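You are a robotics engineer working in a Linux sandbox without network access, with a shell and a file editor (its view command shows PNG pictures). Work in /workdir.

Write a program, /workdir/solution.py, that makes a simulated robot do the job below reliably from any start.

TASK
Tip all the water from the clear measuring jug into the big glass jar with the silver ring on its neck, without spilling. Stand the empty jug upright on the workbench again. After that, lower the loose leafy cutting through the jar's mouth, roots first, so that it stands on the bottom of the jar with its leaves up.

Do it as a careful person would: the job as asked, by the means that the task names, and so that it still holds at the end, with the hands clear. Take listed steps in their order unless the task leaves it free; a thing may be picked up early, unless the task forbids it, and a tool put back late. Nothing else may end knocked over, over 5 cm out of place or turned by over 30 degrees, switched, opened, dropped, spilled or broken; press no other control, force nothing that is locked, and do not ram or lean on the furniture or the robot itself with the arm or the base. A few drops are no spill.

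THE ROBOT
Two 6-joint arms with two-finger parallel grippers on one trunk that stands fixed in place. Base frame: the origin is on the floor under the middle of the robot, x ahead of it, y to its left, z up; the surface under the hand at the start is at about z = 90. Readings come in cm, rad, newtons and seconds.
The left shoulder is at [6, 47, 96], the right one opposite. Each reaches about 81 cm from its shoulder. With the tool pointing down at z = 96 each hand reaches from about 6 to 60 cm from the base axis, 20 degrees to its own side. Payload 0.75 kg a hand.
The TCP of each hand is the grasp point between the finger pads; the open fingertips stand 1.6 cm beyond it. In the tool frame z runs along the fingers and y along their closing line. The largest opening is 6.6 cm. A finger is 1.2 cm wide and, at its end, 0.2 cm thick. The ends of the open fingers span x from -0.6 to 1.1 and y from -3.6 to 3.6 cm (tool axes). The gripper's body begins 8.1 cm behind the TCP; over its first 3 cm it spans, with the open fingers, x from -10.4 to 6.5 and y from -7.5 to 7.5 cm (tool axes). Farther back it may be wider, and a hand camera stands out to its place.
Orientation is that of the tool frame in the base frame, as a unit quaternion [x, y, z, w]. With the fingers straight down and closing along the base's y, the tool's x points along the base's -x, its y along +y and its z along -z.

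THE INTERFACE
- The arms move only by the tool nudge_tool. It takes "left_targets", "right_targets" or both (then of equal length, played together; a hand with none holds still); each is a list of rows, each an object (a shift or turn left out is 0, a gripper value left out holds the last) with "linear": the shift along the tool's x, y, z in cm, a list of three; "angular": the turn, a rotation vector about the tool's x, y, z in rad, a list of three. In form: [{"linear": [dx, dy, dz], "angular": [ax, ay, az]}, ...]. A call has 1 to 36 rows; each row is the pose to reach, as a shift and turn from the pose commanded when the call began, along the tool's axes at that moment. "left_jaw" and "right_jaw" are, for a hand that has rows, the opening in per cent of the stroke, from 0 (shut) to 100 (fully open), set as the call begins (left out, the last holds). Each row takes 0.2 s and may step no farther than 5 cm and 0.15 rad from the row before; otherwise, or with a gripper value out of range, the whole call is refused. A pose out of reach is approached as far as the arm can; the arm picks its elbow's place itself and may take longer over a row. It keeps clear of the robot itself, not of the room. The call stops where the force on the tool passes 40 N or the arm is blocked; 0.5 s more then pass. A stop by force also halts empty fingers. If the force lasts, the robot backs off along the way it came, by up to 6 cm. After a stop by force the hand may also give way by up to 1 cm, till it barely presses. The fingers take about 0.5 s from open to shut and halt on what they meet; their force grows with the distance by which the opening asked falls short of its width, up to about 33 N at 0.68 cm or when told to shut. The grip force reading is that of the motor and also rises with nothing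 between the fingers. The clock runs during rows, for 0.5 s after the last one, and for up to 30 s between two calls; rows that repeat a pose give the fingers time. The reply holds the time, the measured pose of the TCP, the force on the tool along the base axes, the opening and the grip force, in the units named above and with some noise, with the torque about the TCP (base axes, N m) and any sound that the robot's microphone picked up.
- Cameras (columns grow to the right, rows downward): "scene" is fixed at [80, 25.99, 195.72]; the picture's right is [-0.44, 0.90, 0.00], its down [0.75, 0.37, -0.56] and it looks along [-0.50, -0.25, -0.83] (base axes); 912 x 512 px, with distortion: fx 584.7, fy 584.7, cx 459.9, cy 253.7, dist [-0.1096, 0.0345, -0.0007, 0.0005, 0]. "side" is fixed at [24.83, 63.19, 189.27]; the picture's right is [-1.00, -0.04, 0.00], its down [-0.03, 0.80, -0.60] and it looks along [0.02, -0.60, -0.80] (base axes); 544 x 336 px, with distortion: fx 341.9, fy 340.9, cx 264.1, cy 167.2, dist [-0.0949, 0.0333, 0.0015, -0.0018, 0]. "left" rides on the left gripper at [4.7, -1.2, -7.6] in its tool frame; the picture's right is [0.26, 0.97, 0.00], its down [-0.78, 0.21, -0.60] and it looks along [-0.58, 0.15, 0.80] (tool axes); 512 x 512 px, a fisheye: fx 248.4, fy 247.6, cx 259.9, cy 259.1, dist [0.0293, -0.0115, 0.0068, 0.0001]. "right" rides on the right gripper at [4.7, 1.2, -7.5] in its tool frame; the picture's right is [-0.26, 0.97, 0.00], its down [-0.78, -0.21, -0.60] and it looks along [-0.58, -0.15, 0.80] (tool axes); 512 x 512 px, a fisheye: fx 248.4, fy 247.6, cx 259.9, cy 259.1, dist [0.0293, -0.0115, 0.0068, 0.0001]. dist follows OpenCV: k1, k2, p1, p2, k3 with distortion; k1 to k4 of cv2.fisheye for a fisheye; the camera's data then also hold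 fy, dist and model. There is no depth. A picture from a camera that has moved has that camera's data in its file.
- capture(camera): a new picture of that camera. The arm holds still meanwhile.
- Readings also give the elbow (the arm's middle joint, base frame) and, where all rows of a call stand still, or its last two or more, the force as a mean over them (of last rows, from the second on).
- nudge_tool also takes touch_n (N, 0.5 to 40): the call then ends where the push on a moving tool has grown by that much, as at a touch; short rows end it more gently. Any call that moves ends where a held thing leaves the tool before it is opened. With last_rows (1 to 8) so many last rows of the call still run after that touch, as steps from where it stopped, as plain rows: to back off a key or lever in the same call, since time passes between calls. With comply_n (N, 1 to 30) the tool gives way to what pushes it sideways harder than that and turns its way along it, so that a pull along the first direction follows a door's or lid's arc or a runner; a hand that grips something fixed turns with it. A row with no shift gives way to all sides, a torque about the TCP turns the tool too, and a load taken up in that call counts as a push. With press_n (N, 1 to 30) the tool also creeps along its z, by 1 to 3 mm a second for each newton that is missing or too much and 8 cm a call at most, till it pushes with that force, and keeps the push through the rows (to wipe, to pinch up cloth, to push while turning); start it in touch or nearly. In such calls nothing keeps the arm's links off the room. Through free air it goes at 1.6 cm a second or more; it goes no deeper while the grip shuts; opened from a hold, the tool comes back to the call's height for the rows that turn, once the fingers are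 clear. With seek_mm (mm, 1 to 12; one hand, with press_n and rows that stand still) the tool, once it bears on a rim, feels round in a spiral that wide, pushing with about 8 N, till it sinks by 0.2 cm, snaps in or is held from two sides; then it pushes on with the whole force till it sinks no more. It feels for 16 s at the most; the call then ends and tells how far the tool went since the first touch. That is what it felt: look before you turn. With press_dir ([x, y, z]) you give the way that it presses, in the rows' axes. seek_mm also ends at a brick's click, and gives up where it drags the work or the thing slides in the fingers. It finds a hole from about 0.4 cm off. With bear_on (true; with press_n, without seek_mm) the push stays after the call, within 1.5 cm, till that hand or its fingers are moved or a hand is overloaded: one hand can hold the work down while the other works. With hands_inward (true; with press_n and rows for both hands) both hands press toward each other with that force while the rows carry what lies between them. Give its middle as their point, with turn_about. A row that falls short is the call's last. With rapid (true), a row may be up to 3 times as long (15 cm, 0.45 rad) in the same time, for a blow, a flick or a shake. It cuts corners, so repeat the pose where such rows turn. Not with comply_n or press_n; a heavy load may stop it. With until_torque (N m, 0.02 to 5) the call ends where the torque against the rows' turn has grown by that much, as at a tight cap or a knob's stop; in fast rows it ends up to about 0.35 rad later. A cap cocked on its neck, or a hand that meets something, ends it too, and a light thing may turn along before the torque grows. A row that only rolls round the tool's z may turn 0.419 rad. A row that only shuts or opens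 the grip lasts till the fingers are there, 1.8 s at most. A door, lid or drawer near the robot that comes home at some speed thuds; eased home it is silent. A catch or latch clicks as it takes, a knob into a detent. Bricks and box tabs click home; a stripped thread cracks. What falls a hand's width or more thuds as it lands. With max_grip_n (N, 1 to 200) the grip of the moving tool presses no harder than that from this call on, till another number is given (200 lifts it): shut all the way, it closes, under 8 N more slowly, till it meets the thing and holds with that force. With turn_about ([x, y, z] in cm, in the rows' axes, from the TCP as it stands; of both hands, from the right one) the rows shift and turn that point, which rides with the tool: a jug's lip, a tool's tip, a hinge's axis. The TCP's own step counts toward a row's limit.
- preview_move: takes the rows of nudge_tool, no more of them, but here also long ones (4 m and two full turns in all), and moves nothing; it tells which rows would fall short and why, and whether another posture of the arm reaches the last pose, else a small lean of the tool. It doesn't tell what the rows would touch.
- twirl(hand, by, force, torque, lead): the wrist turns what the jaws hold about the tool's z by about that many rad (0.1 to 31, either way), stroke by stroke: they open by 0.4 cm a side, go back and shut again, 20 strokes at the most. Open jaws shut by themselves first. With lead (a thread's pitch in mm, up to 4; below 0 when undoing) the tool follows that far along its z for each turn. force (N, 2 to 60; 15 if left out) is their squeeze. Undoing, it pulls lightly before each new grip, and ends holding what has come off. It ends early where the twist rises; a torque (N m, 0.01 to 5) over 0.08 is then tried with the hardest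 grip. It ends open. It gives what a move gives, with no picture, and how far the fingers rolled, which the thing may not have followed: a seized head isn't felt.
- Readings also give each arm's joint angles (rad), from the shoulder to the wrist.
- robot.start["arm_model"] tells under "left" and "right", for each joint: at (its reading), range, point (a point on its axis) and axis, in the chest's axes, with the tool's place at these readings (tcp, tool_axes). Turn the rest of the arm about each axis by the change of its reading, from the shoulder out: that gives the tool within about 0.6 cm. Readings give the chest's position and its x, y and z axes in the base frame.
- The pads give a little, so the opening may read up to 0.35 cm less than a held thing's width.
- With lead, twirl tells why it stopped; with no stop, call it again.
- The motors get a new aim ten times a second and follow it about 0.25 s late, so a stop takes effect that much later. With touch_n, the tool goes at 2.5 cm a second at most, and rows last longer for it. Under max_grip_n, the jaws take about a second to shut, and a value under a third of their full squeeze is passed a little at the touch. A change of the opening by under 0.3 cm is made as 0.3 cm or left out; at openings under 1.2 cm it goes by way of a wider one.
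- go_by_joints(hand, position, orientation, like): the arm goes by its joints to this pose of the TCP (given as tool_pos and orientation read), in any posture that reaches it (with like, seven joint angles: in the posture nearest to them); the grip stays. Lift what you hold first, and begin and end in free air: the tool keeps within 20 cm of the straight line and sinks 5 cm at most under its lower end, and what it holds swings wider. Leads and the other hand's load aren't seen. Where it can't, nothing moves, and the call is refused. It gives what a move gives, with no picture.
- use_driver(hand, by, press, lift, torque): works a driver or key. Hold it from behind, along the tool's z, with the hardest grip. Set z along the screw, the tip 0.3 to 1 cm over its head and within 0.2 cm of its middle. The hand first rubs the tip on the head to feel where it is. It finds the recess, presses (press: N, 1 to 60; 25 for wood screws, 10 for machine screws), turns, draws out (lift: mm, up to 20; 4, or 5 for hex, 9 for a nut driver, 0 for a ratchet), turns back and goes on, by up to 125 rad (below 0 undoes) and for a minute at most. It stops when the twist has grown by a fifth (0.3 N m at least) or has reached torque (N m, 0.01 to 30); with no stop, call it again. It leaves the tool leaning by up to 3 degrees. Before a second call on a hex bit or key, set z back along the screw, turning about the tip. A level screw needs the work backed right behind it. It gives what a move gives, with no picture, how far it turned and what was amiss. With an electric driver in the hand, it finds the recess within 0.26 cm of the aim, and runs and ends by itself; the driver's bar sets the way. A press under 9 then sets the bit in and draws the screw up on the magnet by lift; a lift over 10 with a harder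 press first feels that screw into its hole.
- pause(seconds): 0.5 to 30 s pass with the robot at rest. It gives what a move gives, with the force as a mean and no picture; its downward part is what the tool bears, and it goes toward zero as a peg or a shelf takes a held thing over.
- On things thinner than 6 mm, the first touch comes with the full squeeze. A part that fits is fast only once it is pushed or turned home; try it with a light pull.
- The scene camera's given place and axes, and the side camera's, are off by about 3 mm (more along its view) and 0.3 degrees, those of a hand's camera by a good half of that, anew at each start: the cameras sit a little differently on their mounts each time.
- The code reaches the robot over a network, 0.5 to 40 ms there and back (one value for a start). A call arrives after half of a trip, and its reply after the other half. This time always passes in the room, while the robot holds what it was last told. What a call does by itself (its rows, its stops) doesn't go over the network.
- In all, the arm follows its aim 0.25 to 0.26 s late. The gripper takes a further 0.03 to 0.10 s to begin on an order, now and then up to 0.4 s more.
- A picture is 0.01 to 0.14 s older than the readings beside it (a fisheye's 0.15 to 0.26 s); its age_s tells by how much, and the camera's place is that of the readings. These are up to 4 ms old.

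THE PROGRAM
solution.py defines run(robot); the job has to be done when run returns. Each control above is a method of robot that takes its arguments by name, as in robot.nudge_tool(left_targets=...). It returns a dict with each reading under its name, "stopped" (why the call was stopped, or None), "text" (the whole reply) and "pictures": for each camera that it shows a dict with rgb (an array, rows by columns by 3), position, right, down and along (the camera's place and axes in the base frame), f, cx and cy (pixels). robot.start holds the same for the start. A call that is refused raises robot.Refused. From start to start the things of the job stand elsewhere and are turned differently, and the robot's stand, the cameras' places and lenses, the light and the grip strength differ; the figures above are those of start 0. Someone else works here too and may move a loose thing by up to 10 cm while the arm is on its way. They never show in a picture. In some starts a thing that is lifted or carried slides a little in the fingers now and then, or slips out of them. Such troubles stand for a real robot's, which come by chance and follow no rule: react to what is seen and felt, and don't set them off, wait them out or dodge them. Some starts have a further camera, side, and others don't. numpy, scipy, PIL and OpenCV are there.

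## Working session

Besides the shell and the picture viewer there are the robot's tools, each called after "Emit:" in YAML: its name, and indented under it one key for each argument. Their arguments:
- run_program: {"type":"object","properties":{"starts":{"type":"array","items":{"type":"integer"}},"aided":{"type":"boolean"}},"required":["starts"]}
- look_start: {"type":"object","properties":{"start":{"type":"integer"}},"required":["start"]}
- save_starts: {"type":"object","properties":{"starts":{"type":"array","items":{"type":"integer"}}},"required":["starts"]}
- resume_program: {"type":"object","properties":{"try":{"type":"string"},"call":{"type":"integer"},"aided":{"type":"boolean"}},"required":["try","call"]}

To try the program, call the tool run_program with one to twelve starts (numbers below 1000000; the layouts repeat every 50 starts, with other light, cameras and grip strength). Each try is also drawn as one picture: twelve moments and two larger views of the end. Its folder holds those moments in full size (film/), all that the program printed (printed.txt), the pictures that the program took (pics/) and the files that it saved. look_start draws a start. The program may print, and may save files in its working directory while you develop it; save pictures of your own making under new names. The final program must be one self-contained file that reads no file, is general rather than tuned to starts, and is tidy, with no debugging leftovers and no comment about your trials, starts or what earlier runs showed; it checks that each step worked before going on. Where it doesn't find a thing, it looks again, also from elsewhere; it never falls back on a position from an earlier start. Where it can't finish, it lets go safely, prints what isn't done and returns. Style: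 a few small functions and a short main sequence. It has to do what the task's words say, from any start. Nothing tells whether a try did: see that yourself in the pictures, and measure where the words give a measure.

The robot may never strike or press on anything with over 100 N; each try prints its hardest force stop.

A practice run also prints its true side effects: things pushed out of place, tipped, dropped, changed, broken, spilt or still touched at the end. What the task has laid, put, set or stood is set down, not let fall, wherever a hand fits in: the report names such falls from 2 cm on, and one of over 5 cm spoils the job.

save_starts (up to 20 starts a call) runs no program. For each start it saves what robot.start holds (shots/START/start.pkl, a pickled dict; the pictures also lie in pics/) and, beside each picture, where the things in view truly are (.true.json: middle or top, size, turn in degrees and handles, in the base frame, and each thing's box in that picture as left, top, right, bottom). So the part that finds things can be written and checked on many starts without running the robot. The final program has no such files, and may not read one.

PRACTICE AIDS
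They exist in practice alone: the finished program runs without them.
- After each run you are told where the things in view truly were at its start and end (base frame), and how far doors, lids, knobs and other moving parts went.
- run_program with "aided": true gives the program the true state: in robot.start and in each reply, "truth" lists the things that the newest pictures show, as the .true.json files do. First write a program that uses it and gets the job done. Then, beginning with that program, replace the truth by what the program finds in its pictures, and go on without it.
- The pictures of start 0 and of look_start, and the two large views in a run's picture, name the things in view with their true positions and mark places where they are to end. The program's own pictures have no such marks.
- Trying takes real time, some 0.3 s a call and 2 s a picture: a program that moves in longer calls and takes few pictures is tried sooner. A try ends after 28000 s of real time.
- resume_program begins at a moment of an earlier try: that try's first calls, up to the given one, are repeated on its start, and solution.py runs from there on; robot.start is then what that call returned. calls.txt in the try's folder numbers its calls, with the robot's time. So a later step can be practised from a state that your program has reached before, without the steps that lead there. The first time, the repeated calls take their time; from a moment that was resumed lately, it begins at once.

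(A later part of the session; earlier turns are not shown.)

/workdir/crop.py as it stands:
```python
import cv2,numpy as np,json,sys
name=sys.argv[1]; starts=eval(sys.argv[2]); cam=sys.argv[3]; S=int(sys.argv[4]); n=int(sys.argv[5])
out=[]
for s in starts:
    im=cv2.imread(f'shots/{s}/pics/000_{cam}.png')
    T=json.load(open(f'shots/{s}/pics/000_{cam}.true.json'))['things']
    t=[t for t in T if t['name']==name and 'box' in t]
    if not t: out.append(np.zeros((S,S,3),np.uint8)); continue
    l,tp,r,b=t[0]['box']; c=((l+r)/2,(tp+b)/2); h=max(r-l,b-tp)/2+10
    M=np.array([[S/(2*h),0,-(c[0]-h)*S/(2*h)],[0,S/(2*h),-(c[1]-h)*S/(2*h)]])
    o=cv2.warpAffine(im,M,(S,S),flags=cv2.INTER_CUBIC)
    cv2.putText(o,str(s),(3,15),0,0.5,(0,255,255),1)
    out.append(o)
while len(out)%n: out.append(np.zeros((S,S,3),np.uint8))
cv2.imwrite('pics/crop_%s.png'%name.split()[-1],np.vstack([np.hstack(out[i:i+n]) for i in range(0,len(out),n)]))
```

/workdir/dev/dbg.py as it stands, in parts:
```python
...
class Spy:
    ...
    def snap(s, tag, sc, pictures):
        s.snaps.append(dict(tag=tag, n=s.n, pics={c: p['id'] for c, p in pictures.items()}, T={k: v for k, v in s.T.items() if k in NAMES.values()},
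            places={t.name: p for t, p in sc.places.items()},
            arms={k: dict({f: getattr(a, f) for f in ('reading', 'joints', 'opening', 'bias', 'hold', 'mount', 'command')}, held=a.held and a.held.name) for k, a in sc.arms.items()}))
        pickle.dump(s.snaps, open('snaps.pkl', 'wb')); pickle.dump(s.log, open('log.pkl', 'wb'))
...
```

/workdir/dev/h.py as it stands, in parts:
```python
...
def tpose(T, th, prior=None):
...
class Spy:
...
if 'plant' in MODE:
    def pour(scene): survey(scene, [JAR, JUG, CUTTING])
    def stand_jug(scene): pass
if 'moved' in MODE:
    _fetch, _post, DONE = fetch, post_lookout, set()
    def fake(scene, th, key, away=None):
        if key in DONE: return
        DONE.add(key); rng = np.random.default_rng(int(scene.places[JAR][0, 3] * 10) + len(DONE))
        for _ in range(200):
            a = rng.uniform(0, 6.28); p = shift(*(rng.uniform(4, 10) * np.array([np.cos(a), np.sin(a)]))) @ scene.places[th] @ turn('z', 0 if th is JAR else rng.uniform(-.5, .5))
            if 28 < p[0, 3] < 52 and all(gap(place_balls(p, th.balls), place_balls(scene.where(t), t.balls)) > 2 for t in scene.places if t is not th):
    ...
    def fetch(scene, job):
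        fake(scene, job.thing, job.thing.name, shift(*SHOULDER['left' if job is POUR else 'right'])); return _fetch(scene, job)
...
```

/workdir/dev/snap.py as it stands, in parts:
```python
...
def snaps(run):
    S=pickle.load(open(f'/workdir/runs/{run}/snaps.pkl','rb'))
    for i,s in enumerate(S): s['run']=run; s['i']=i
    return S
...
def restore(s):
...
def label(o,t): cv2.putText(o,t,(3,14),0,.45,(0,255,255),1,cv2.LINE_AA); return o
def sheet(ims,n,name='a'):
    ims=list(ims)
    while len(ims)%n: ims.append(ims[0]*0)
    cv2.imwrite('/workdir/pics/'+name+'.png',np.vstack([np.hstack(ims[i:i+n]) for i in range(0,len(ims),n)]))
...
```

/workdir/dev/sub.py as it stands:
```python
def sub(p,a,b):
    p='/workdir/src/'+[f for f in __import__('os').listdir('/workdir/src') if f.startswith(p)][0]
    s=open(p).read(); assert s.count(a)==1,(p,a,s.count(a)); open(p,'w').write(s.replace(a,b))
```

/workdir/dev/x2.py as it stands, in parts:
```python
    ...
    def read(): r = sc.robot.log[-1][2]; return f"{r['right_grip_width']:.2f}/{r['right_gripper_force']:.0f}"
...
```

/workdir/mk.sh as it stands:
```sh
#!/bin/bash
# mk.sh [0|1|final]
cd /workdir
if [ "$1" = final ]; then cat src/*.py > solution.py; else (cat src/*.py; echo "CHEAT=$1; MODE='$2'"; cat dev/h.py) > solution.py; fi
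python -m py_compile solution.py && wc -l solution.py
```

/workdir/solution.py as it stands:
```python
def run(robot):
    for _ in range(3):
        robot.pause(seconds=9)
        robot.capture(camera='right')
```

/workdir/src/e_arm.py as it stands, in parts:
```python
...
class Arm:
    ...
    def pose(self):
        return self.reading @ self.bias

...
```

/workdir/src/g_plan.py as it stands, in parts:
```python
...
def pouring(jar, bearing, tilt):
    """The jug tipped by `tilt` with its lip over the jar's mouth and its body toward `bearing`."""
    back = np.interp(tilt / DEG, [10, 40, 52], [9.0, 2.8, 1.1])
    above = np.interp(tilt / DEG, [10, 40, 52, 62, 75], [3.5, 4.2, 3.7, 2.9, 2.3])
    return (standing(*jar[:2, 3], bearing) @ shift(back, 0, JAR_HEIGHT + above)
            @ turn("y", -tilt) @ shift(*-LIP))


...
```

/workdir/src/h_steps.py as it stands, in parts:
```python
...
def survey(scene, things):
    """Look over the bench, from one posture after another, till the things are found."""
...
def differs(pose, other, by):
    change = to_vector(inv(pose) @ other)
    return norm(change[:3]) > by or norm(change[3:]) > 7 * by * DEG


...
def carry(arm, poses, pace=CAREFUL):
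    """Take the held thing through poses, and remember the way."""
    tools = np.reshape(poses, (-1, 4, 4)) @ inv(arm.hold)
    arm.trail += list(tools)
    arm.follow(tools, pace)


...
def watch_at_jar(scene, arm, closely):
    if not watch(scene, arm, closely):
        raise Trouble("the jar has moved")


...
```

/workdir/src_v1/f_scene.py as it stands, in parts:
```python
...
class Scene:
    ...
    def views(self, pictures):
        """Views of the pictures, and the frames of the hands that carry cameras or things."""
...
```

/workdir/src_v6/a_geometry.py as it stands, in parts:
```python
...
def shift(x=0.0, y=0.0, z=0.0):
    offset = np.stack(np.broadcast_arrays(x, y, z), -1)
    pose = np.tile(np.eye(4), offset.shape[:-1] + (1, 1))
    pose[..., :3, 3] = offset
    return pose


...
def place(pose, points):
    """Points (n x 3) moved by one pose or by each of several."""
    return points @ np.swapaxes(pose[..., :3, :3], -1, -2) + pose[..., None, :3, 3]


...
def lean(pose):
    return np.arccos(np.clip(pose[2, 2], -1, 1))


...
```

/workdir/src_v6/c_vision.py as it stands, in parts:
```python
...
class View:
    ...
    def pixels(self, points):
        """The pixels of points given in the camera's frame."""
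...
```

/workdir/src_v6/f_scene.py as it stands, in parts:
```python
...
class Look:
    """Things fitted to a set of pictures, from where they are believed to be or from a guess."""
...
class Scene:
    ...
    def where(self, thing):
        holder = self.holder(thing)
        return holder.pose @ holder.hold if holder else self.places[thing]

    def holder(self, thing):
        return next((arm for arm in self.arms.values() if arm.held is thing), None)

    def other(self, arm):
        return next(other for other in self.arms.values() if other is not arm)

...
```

View /tmp/a.png

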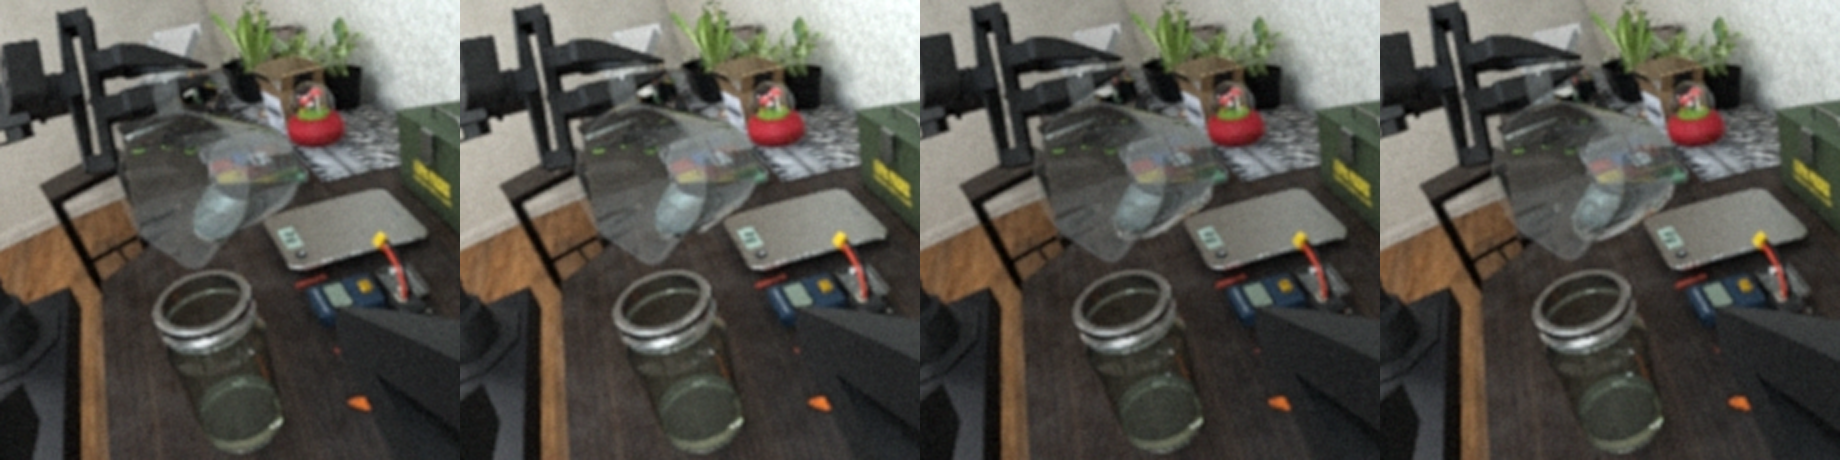

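```bash
cd /workdir; cat dev/snap.py | head -60; cat dev/crop.py; ls -d runs/02[345]_*; ls shots | head -60 | tr '\n' ' '
```

```text
import os; os.environ['OMP_NUM_THREADS']=os.environ['OPENBLAS_NUM_THREADS']='1'
import cv2; cv2.setNumThreads(1)
import glob as _g, pickle, json, sys
for _f in sorted(_g.glob('/workdir/src/[a-z]_*.py')): exec(compile(open(_f).read(),_f,'exec'))
_h=open('/workdir/dev/h.py').read(); exec(_h[:_h.index('def stack')])
BY={t.name:t for t in NAMES}
def snaps(run):
    S=pickle.load(open(f'/workdir/runs/{run}/snaps.pkl','rb'))
    for i,s in enumerate(S): s['run']=run; s['i']=i
    return S
def pic(run,pid):
    f=sorted(_g.glob(f'/workdir/runs/{run}/pics/*_{pid[0]}.png'))[pid[1]]
    p=json.load(open(f[:-3]+'json')); p['rgb']=cv2.imread(f)[...,::-1]; return p
def restore(s):
    sc=Scene.__new__(Scene); sc.arms={}; sc.places={BY[k]:v for k,v in s['places'].items()}
    for k,d in s['arms'].items():
        a=Arm.__new__(Arm); a.__dict__.update(d); a.side=k; a.held=BY.get(d['held']); sc.arms[k]=a
    n=int(s['run'][:3]); fix=(shift(.1,-.15) if n<16 else shift(.2,-.5) if n<19 else np.eye(4))@(shift(-.12,.22) if n<22 else np.eye(4))
    if CUTTING in sc.places: sc.places[CUTTING]=sc.places[CUTTING]@fix
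    for a in sc.arms.values():
        if a.held is CUTTING: a.hold=a.hold@fix
    P={c:pic(s['run'],i) for c,i in s['pics'].items()}; sc.eye=np.array(P['scene']['position']) if 'scene' in P else None
    return sc,P
def draw(sights,rgb,S=400,pad=12,gain=1.3,box=None,full=False):
    U=np.vstack([s.view.pixels(place(s.local(),s.lines.points)) for s in sights]); U=np.clip(U,0,sights[0].view.size)
    lo,hi=U.min(0),U.max(0); c=(lo+hi)/2; h=(hi-lo).max()/2+pad
    if full: c=sights[0].view.size/2; h=256
    k=S/(2*h); M=np.array([[k,0,-(c[0]-h)*k],[0,k,-(c[1]-h)*k]])
    o=np.clip(cv2.warpAffine(np.ascontiguousarray(rgb[...,::-1]),M,(S,S),flags=cv2.INTER_CUBIC)*float(gain),0,255).astype(np.uint8)
    for s in sights:
        P=place(s.local(),s.lines.points); w=np.zeros(len(P))
        if s.marks: w[s.marks[0]]=s.marks[3]*(1+s.view.trace(s.lines,s.local())[2][s.marks[0]]/4)
        for p,v,ww in zip((s.view.pixels(P)-(c-h))*k,s.view.sees(P),w):
            cv2.circle(o,(int(round(p[0]*16)),int(round(p[1]*16))),14,((0,255,0) if ww>.6 else (0,0,255)) if v else (255,0,0),-1,cv2.LINE_AA,4)
    if box: a,b=(np.reshape(box,(2,2))-(c-h))*k; cv2.rectangle(o,tuple(int(x) for x in a),tuple(int(x) for x in b),(255,0,255),1)
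    return o
def label(o,t): cv2.putText(o,t,(3,14),0,.45,(0,255,255),1,cv2.LINE_AA); return o
def sheet(ims,n,name='a'):
    ims=list(ims)
    while len(ims)%n: ims.append(ims[0]*0)
    cv2.imwrite('/workdir/pics/'+name+'.png',np.vstack([np.hstack(ims[i:i+n]) for i in range(0,len(ims),n)]))
def relook(s,th,truth=False):
    sc,P=restore(s)
    for t in NAMES:
        if t not in sc.places or (truth and not sc.holder(t)): sc.places[t]=tpose(s['T'],t)
    return Look(sc,P,[JAR,th] if th is not JAR else [JAR]),P
def show(run,items,n=4,S=380,**kw):
    SS=snaps(run); ims=[]
    for i,th,cams in items:
        L,P=relook(SS[i],th)
        for c in cams:
            c={'s':'scene','l':'left','r':'right'}[c]; X=[L.sights[th,c]]+([L.sights[JAR,c]] if L.sights[JAR,c].shown>.5 and th is not JAR else [])
            ims.append(label(draw(X,P[c]['rgb'],S,box=SS[i]['box'][c].get(NAMES[th]),**kw),f"{i} {c} "+' '.join(f'{x.support:.2f}' for x in X)))
    sheet(ims,n); return ims
exec(open('/workdir/dev/snap.py').read())
# crop.py run x y : crops of all scene/right pictures round a jar at x y
run=sys.argv[1]; j=np.array([float(sys.argv[2]),float(sys.argv[3]),90]); rows=[]
for c,size,pt in ('scene',190,[3,7,16]),('right',150,[3,7,16]):
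    ims=[]
    for f in sorted(_g.glob(f'/workdir/runs/{run}/pics/*_{c}.png'))[-int(sys.argv[4]):]:
        p=json.load(open(f[:-3]+'json')); p['rgb']=cv2.imread(f)[...,::-1]; v=View(p,Frame(camera_pose(p),[0]*6),np.zeros((1,4)))
        u=v.pixels(place(inv(v.frame.pose()),(j+pt)[None]))[0]; W=1520//int(sys.argv[4]); k=W/size; M=np.array([[k,0,-(u[0]-size*.5)*k],[0,k,-(u[1]-size*.5)*k]])
        ims.append(label(np.clip(cv2.warpAffine(cv2.imread(f),M,(W,W),flags=cv2.INTER_CUBIC)*1.4,0,255).astype(np.uint8),f.split('/')[-1]))
    rows+=ims
sheet(rows,int(sys.argv[4]))
runs/023_start23
runs/023_start24
runs/023_start25
runs/023_start27
runs/023_start28
runs/023_start53
runs/023_start62
runs/023_start71
runs/024_start51
runs/024_start55
runs/024_start58
runs/024_start64
runs/025_start50
runs/025_start52
runs/025_start54
runs/025_start56
runs/025_start57
runs/025_start59
runs/025_start60
runs/025_start61
runs/025_start63
runs/025_start76
0 1 10 11 12 13 14 15 16 17 18 19 2 20 21 22 23 24 25 26 27 28 29 3 4 5 6 7 8 9 
```

```bash
cd /workdir; cat > dev/fill.py <<'E'
exec(open('/workdir/dev/snap.py').read())
ims=[]
lo,hi=float(sys.argv[1]),float(sys.argv[2])
for run in sorted(os.path.basename(d) for pat in sys.argv[3:] for d in _g.glob('/workdir/runs/'+pat)):
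    for s in snaps(run):
        t=s['T'].get('measuring jug')
        if s['tag']=='pour' and lo<t['tilt']<hi:
            sc,P=restore(s); arm=sc.holder(JUG); c=sc.other(arm).side
            L=Look(sc,P,[]); v=L.views[c]; jug=sc.where(JUG)
            pts=place(inv(v.frame.pose())@jug,np.array([[-3,0,8.]])); u=v.pixels(pts)[0]; size=248*21/norm(pts[0]); W=250; k=W/size
            M=np.array([[k,0,-(u[0]-size/2)*k],[0,k,-(u[1]-size/2)*k]])
            ims.append(label(np.clip(cv2.warpAffine(np.ascontiguousarray(P[c]['rgb'][...,::-1]),M,(W,W),flags=cv2.INTER_CUBIC)*1.5,0,255).astype(np.uint8),f"{run[9:]} {t['tilt']}")); break
sheet(ims,6)
E
python dev/fill.py 63 76 '02[345]_*'
```

```text
(no output)
```

View /workdir/pics/a.png

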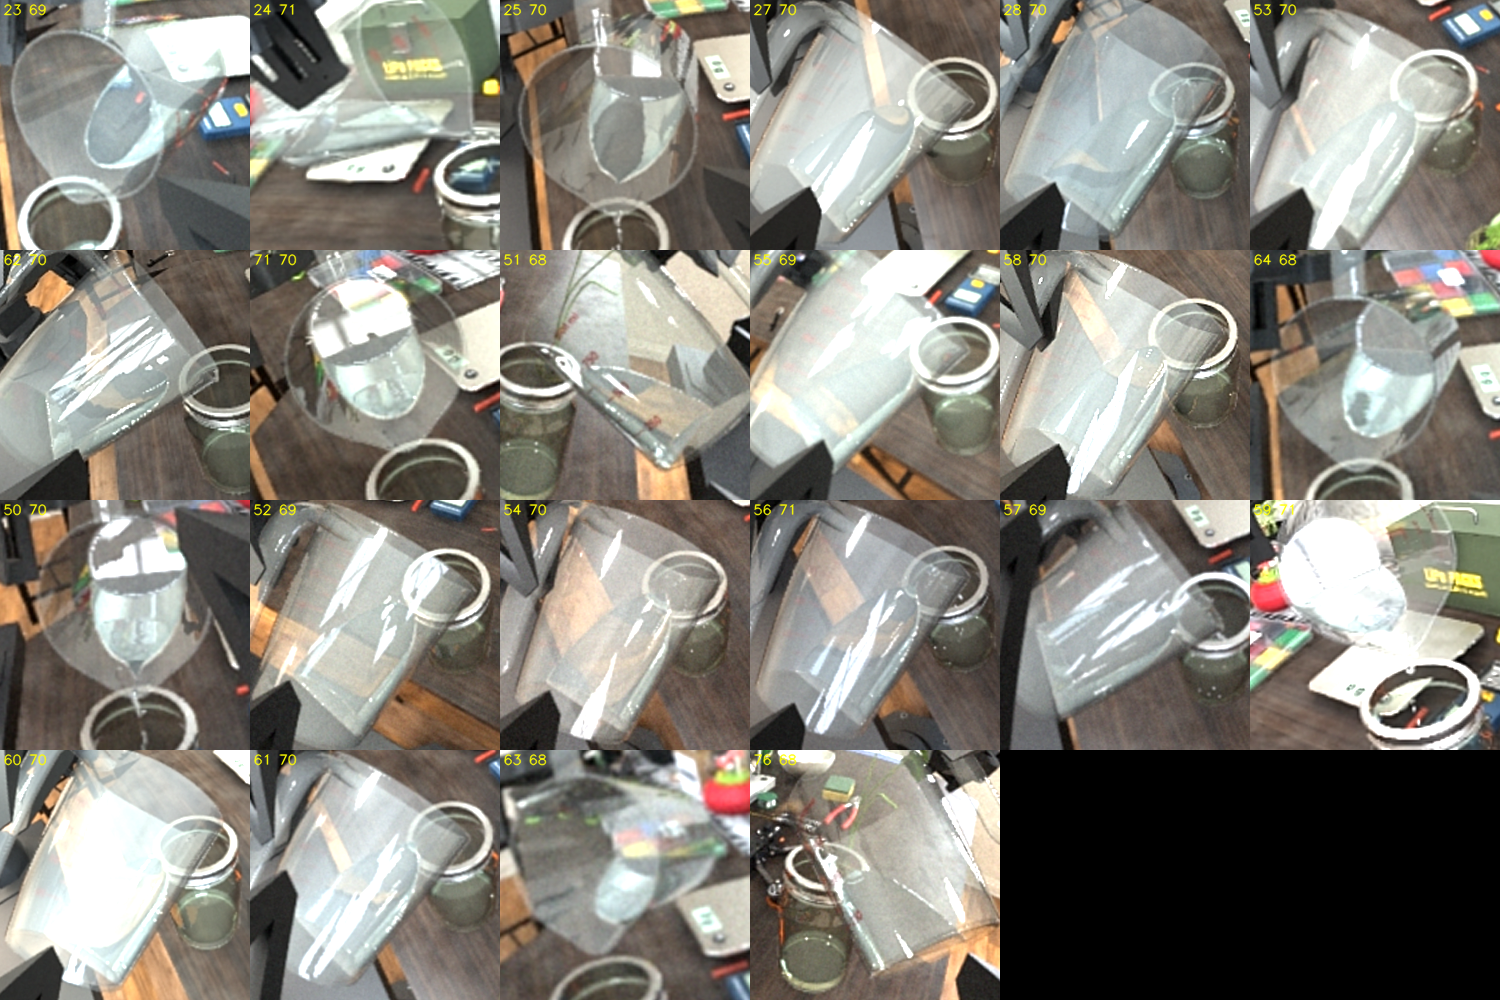

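```bash
cd /workdir; python dev/fill.py 53 63 '02[345]_*'; cat dev/lip.py; cat dev/sub.py
```

```text
exec(open('/workdir/dev/snap.py').read())
# lip.py run... : lip (back, lateral, above) at every call from tilt 55 on, carried from the true pose at the neighbouring looks
def track(run):
    S=snaps(run); log=pickle.load(open(f'/workdir/runs/{run}/log.pkl','rb')); out=[]
    P=[s for s in S if s['tag']=='pour' and any(a['held']=='jug' for a in s['arms'].values())]
    side=[k for k,a in P[0]['arms'].items() if a['held']][0]
    rd=lambda r: from_vector(np.r_[r[side+'_tool_pos'],Rotation.from_quat(r[side+'_orientation']).as_rotvec()])
    H=[]
    for s in P:
        a=s['arms'][side]; tr=tpose(s['T'],JUG,a['reading']@a['bias']@a['hold']); H.append((s['n'],inv(a['reading'])@tr,tpose(s['T'],JAR)))
    for (n0,h0,j),(n1,h1,_) in zip(H,H[1:]):
        idx=[i for i in range(n0,n1) if log[i][0]=='nudge_tool']
        for k,i in enumerate(idx):
            p=rd(log[i][2])@line(h0,h1,len(idx)+1)[k+1]; lip=place(p,LIP[None])[0]-j[:3,3]; b=np.arctan2(-p[1,2],-p[0,2])
            out.append((i+1,log[i][2]['t'],lean(p)/DEG,lip[0]*np.cos(b)+lip[1]*np.sin(b),-lip[0]*np.sin(b)+lip[1]*np.cos(b),lip[2]-17.4,np.arcsin(p[2,1])/DEG))
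    return np.array(out)
if __name__=='__main__':
  for run in sorted(f.split('/')[-2] for a in sys.argv[1:] for f in _g.glob(f'/workdir/runs/{a}*/snaps.pkl')):
    print(run[4:],' '.join('%.0f°(%.1f,%.1f,%.1f,r%.0f)'%tuple(r[2:]) for r in track(run) if 63<r[2]<96))
def sub(p,a,b):
    p='/workdir/src/'+[f for f in __import__('os').listdir('/workdir/src') if f.startswith(p)][0]
    s=open(p).read(); assert s.count(a)==1,(p,a,s.count(a)); open(p,'w').write(s.replace(a,b))
```

View /workdir/pics/a.png

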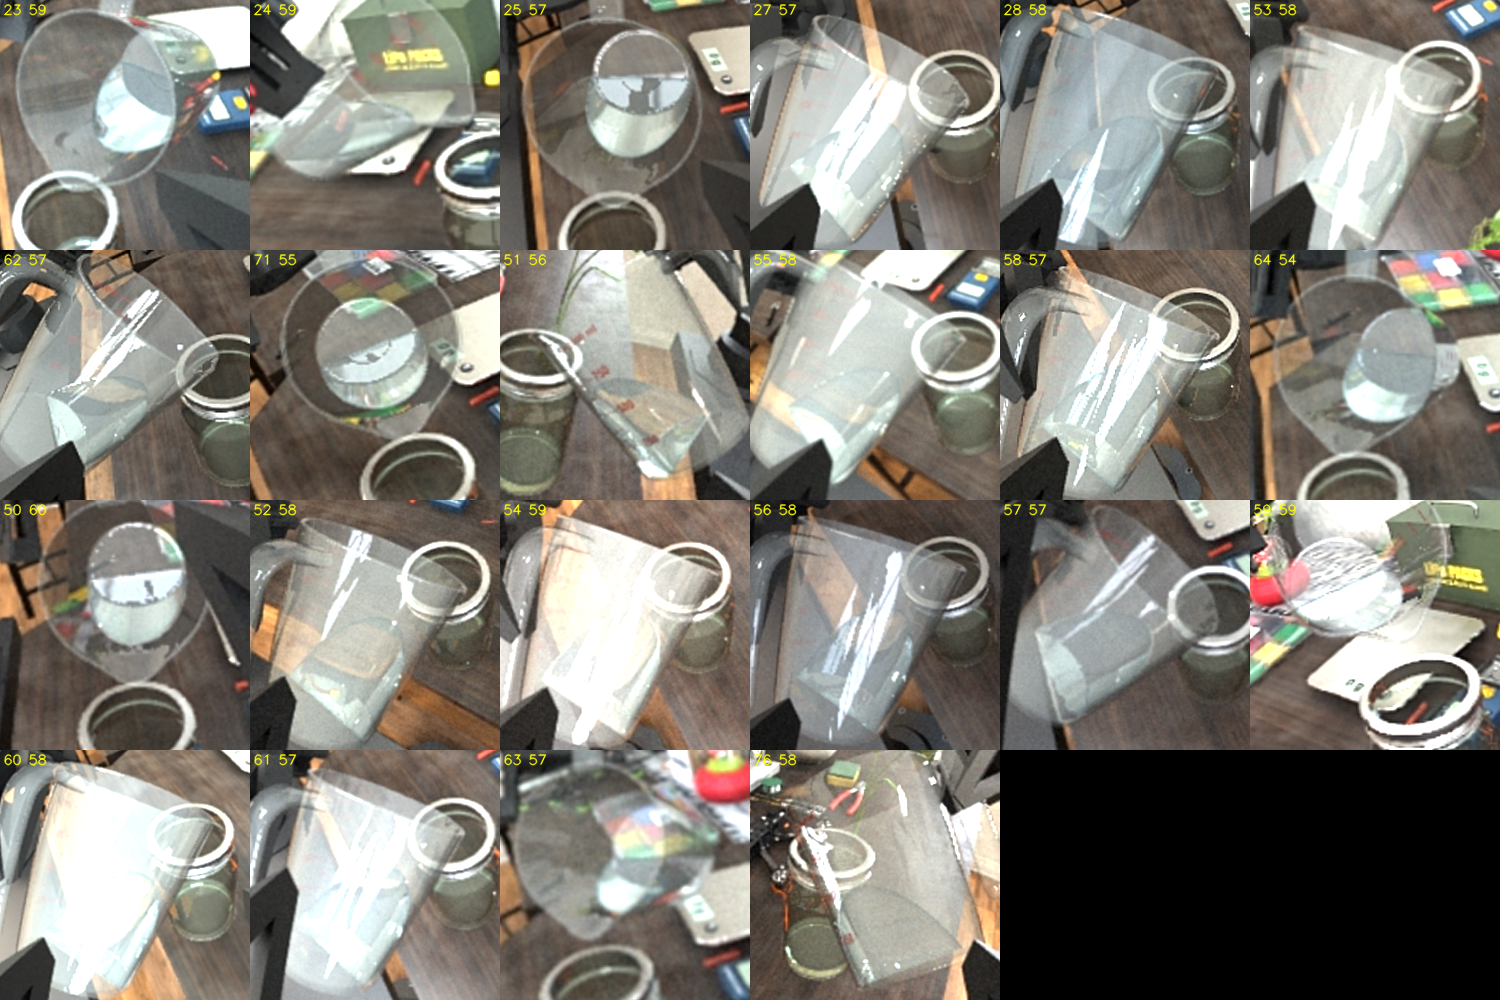

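```bash
cd /workdir; cat > dev/ol.py <<'E'
exec(open('/workdir/dev/snap.py').read())
# true minus believed lip (back, lateral, up) with the belief of the look at about 58 deg
A=[]
for run in sorted(os.path.basename(d) for pat in sys.argv[1:] for d in _g.glob('/workdir/runs/'+pat)):
    P=[s for s in snaps(run) if s['tag']=='pour' and any(a['held']=='jug' for a in s['arms'].values())]
    side=[k for k,a in P[0]['arms'].items() if a['held']][0]
    k=max(i for i,s in enumerate(P) if s['T']['measuring jug']['tilt']<63)
    row=[]
    for kk in k,k-1:
      b=P[kk+1]['arms'][side]; jar=P[kk+1]['places']['jar']; r=[]
      for s in P[k:]:
        a=s['arms'][side]; est=a['reading']@b['bias']@b['hold']; tr=tpose(s['T'],JUG,a['reading']@a['bias']@a['hold']); j=tpose(s['T'],JAR)
        e=(place(tr,LIP[None])[0]-j[:3,3])-(place(est,LIP[None])[0]-jar[:3,3]); h=np.arctan2(-tr[1,2],-tr[0,2])
        r.append([e[0]*np.cos(h)+e[1]*np.sin(h),-e[0]*np.sin(h)+e[1]*np.cos(h),e[2],(lean(tr)-lean(est))/DEG])
      row.append(r)
    print(run[9:],side[0],' '.join('(%4.1f %4.1f %4.1f %2.0f)'%tuple(x) for x in row[0]),'| 46:',' '.join('(%4.1f %4.1f %4.1f)'%tuple(x[:3]) for x in row[1][:3:2]))
    if len(row[0])==4: A.append(row)
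A=np.array(A); print('mean\n',A.mean(0),'\nstd\n',A.std(0),'\navg of both std\n',A.mean(1).std(0))
E
python dev/ol.py '02[345]_*'
```

```text
23 l (-0.3 -0.0  0.2 -1) (-0.3 -0.1  0.0 -1) (-1.0 -0.5  0.3 -4) (-1.1 -0.4 -0.3 -4) | 46: (-0.2  0.3 -0.2) (-0.7 -0.2 -0.0)
24 l (-0.3 -0.2  0.4  1) (-0.2 -0.2  0.7  1) (-0.2 -0.2  0.9  1) (-0.4 -0.3  1.3  0) | 46: (-0.5 -0.5  0.6) (-0.4 -0.6  0.8)
25 l ( 0.1 -0.0 -0.2  1) (-0.2 -0.3  0.2 -0) (-0.2 -0.4  0.3 -0) (-0.5 -0.4  0.3 -1) | 46: (-0.2 -0.4  0.4) (-0.8 -0.8  0.7)
27 l (-0.2 -0.1  0.0 -0) (-0.2 -0.2  0.0 -0) (-0.3 -0.2  0.0 -1) (-0.6 -0.5  0.0 -2) | 46: (-0.3  0.4  0.3) (-0.5  0.3  0.1)
28 l (-0.1  0.3  0.0  0) (-0.3  0.1 -0.1 -0) (-0.5  0.4 -0.5 -1) (-0.8  0.3 -1.0 -3) | 46: (-0.4  0.1 -0.1) (-0.7  0.2 -0.6)
53 l (-0.1  0.8  0.1  0) (-0.2  0.3  0.1  0) (-0.4  1.2  0.1 -0) (-0.4  0.7 -0.1 -0) | 46: (-0.1  0.3  0.2) (-0.3  0.7 -0.1)
62 l (-0.2  0.3 -0.1 -1) (-0.2  0.4 -0.1 -0) (-0.4  0.5 -0.0 -1) (-0.2  0.7 -0.2 -1) | 46: (-0.4  0.7  0.2) (-0.7  0.9  0.1)
71 l (-0.0  0.1 -0.1  1) (-0.1 -0.1 -0.1  0) (-0.3  0.1  0.0 -1) (-0.5  0.2 -0.1 -2) | 46: (-0.5 -0.1  0.3) (-0.9 -0.1  0.1)
51 r (-0.0 -0.1  0.2 -2) (-0.3 -0.3  0.1 -2) (-0.3 -0.2 -0.3 -2) (-0.7 -0.3 -0.7 -4) | 46: (-0.1 -0.6 -0.3) (-0.2 -0.7 -0.9)
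55 l (-0.2  0.8  0.1 -1) (-0.2  0.5  0.2 -1) (-0.1  0.7  0.2 -1) (-0.1  0.7  0.3 -1) | 46: (-0.2  0.4  0.4) (-0.2  0.4  0.4)
58 l ( 0.0 -0.1 -0.0 -0) (-0.0  0.1 -0.1 -0) (-0.2  0.0 -0.4 -0) (-0.2 -0.2 -0.5 -1) | 46: (-0.1  0.2  0.0) (-0.4  0.4 -0.4)
64 l (-0.4 -0.2  0.4 -2) (-0.6 -0.0  0.3 -3) (-0.6 -0.1 -0.2 -2) (-0.6 -0.0 -0.6 -3) | 46: (-0.6  0.0  0.4) (-0.7  0.1 -0.4)
50 l (-0.2 -0.1  0.1 -0) (-0.2 -0.3  0.1 -0) (-0.2 -0.4  0.0 -0) (-0.2 -0.2 -0.0  0) | 46: (-0.1 -0.1 -0.0) (-0.1 -0.5  0.0)
52 l (-0.2  0.2  0.3 -1) (-0.1  0.3  0.5 -1) ( 0.2  0.4  0.8 -1) ( 0.3  0.6  1.2 -1) | 46: (-0.0  0.3  0.7) ( 0.1  0.5  1.3)
54 l (-0.0  0.4 -0.1 -0) (-0.2  0.4  0.3 -1) (-0.3  0.7  0.5 -1) (-0.7  1.0  0.8 -1) | 46: (-0.2 -0.0  0.6) (-0.8  0.3  1.0)
56 l (-0.1 -0.3 -0.1  1) (-0.1 -0.5  0.2  1) (-0.3  0.0  0.4  0) (-0.5 -0.2  0.7 -0) | 46: (-0.2  0.1  0.4) (-0.7  0.4  0.9)
57 l (-0.1  0.4  0.1 -2) (-0.3  0.2 -0.4 -1) (-0.5  0.1 -0.7 -2) (-0.6  0.3 -1.1 -2) | 46: (-0.4  0.2 -0.5) (-0.5 -0.1 -1.3)
59 l ( 0.1 -0.5  0.3  1) ( 0.0 -0.7  0.4  1) (-0.2 -0.4  0.4  1) (-0.4 -0.6  0.4  0) | 46: (-0.0 -0.6  0.1) (-0.1 -0.5  0.2)
60 l ( 0.1  0.4 -0.0 -1) ( 0.3  0.3 -0.5 -0) ( 0.2  0.0 -0.7 -1) ( 0.3  0.0 -1.0 -1) | 46: ( 0.2  0.1 -0.3) ( 0.5 -0.3 -0.8)
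61 l (-0.2 -0.4 -0.0  0) (-0.2 -0.5  0.2 -0) (-0.3 -0.3  0.4 -0) (-0.5 -0.6  0.3 -1) | 46: (-0.2  0.1  0.6) (-0.6  0.3  0.7)
63 l (-0.8 -0.7  0.7 -3) (-0.8 -0.8  0.8 -3) (-1.1 -0.5  0.4 -4) (-1.1 -0.5 -0.0 -3) | 46: (-0.3 -0.4  0.2) (-0.4 -0.1  0.2)
76 r ( 0.4 -0.8  0.1 -0) (-0.0 -0.3  0.4 -2) (-0.4 -1.2  0.2 -2) (-0.5 -0.8 -0.2 -2) | 46: ( 0.0 -1.1 -0.2) (-0.6 -1.5 -0.2)
mean
 [[[-0.12  0.01  0.11 -0.38]
  [-0.19 -0.08  0.14 -0.65]
  [-0.32 -0.    0.1  -1.02]
  [-0.46 -0.03 -0.03 -1.42]]

 [[-0.22 -0.03  0.18 -0.56]
  [-0.31 -0.11  0.15 -0.87]
  [-0.43 -0.04  0.09 -1.23]
  [-0.55 -0.07 -0.1  -1.64]]] 
std
 [[[0.22 0.41 0.2  0.97]
  [0.21 0.36 0.29 1.01]
  [0.29 0.51 0.41 1.12]
  [0.34 0.51 0.64 1.2 ]]

 [[0.19 0.42 0.33 1.29]
  [0.27 0.41 0.5  1.48]
  [0.33 0.54 0.65 1.42]
  [0.43 0.51 0.84 1.64]]] 
avg of both std
 [[0.17 0.38 0.2  0.94]
 [0.2  0.35 0.37 1.09]
 [0.27 0.5  0.52 1.1 ]
 [0.35 0.48 0.74 1.29]]
```

```bash
cd /workdir; cp -r src src_v7; python - <<'E'
exec(open('dev/sub.py').read())
sub('h','''def pour(scene):
    survey(scene, [JAR, JUG, CUTTING])
    arm, bearing = fetch(scene, POUR)
    for tilt in range(14, 103, 4):
        carry(arm, pouring(scene.places[JAR], bearing, tilt * DEG), (0.4, 0.012) if tilt > 50 else (0.9, 0.04))
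        if tilt in (22, 34, 46, 58, 70, 82, 102):
            watch_at_jar(scene, arm, closely=tilt == 34)
    scene.robot.pause(seconds=3)
''','''def tip(scene, arm, bearing, tilts):
    for tilt in tilts:
        carry(arm, pouring(scene.places[JAR], bearing, tilt * DEG), (0.5, 0.016) if tilt > 50 else (0.9, 0.04))


def aim_lip(scene, arm, bearing, tilt):
    """Hold the jug at a tilt at which nothing flows yet, till the pictures show its lip where it is expected."""
    for _ in range(3):
        tip(scene, arm, bearing, [tilt])
        expected = inv(scene.places[JAR]) @ scene.where(JUG) @ shift(*LIP)
        watch_at_jar(scene, arm, closely=tilt == 34)
        if not differs(inv(scene.places[JAR]) @ scene.where(JUG) @ shift(*LIP), expected, 0.7):
            break


def pour(scene):
    """The pouring itself goes without a halt, as a thin trickle would cling to the jug and run down its outside."""
    survey(scene, [JAR, JUG, CUTTING])
    arm, bearing = fetch(scene, POUR)
    for tilt in 22, 34, 46, 56:
        tip(scene, arm, bearing, [tilt - 7, tilt - 3])
        aim_lip(scene, arm, bearing, tilt)
    tip(scene, arm, bearing, [58, 63, 69, 75, 81, 87, 93, 98, 102])
    watch_at_jar(scene, arm, closely=False)
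    scene.robot.pause(seconds=3)
''')
sub('g','''[10, 40, 52], [9.0, 2.8, 1.1])''','''[10, 40, 52], [9.0, 2.8, 1.3])''')
sub('g','''[10, 40, 52, 62, 75], [3.5, 4.2, 3.7, 2.9, 2.3])''','''[10, 40, 52, 62, 75, 102], [3.5, 4.2, 3.7, 3.0, 2.7, 3.0])''')
s=open('dev/h.py').read()
E
./mk.sh 0
```

```text
1306 solution.py
```

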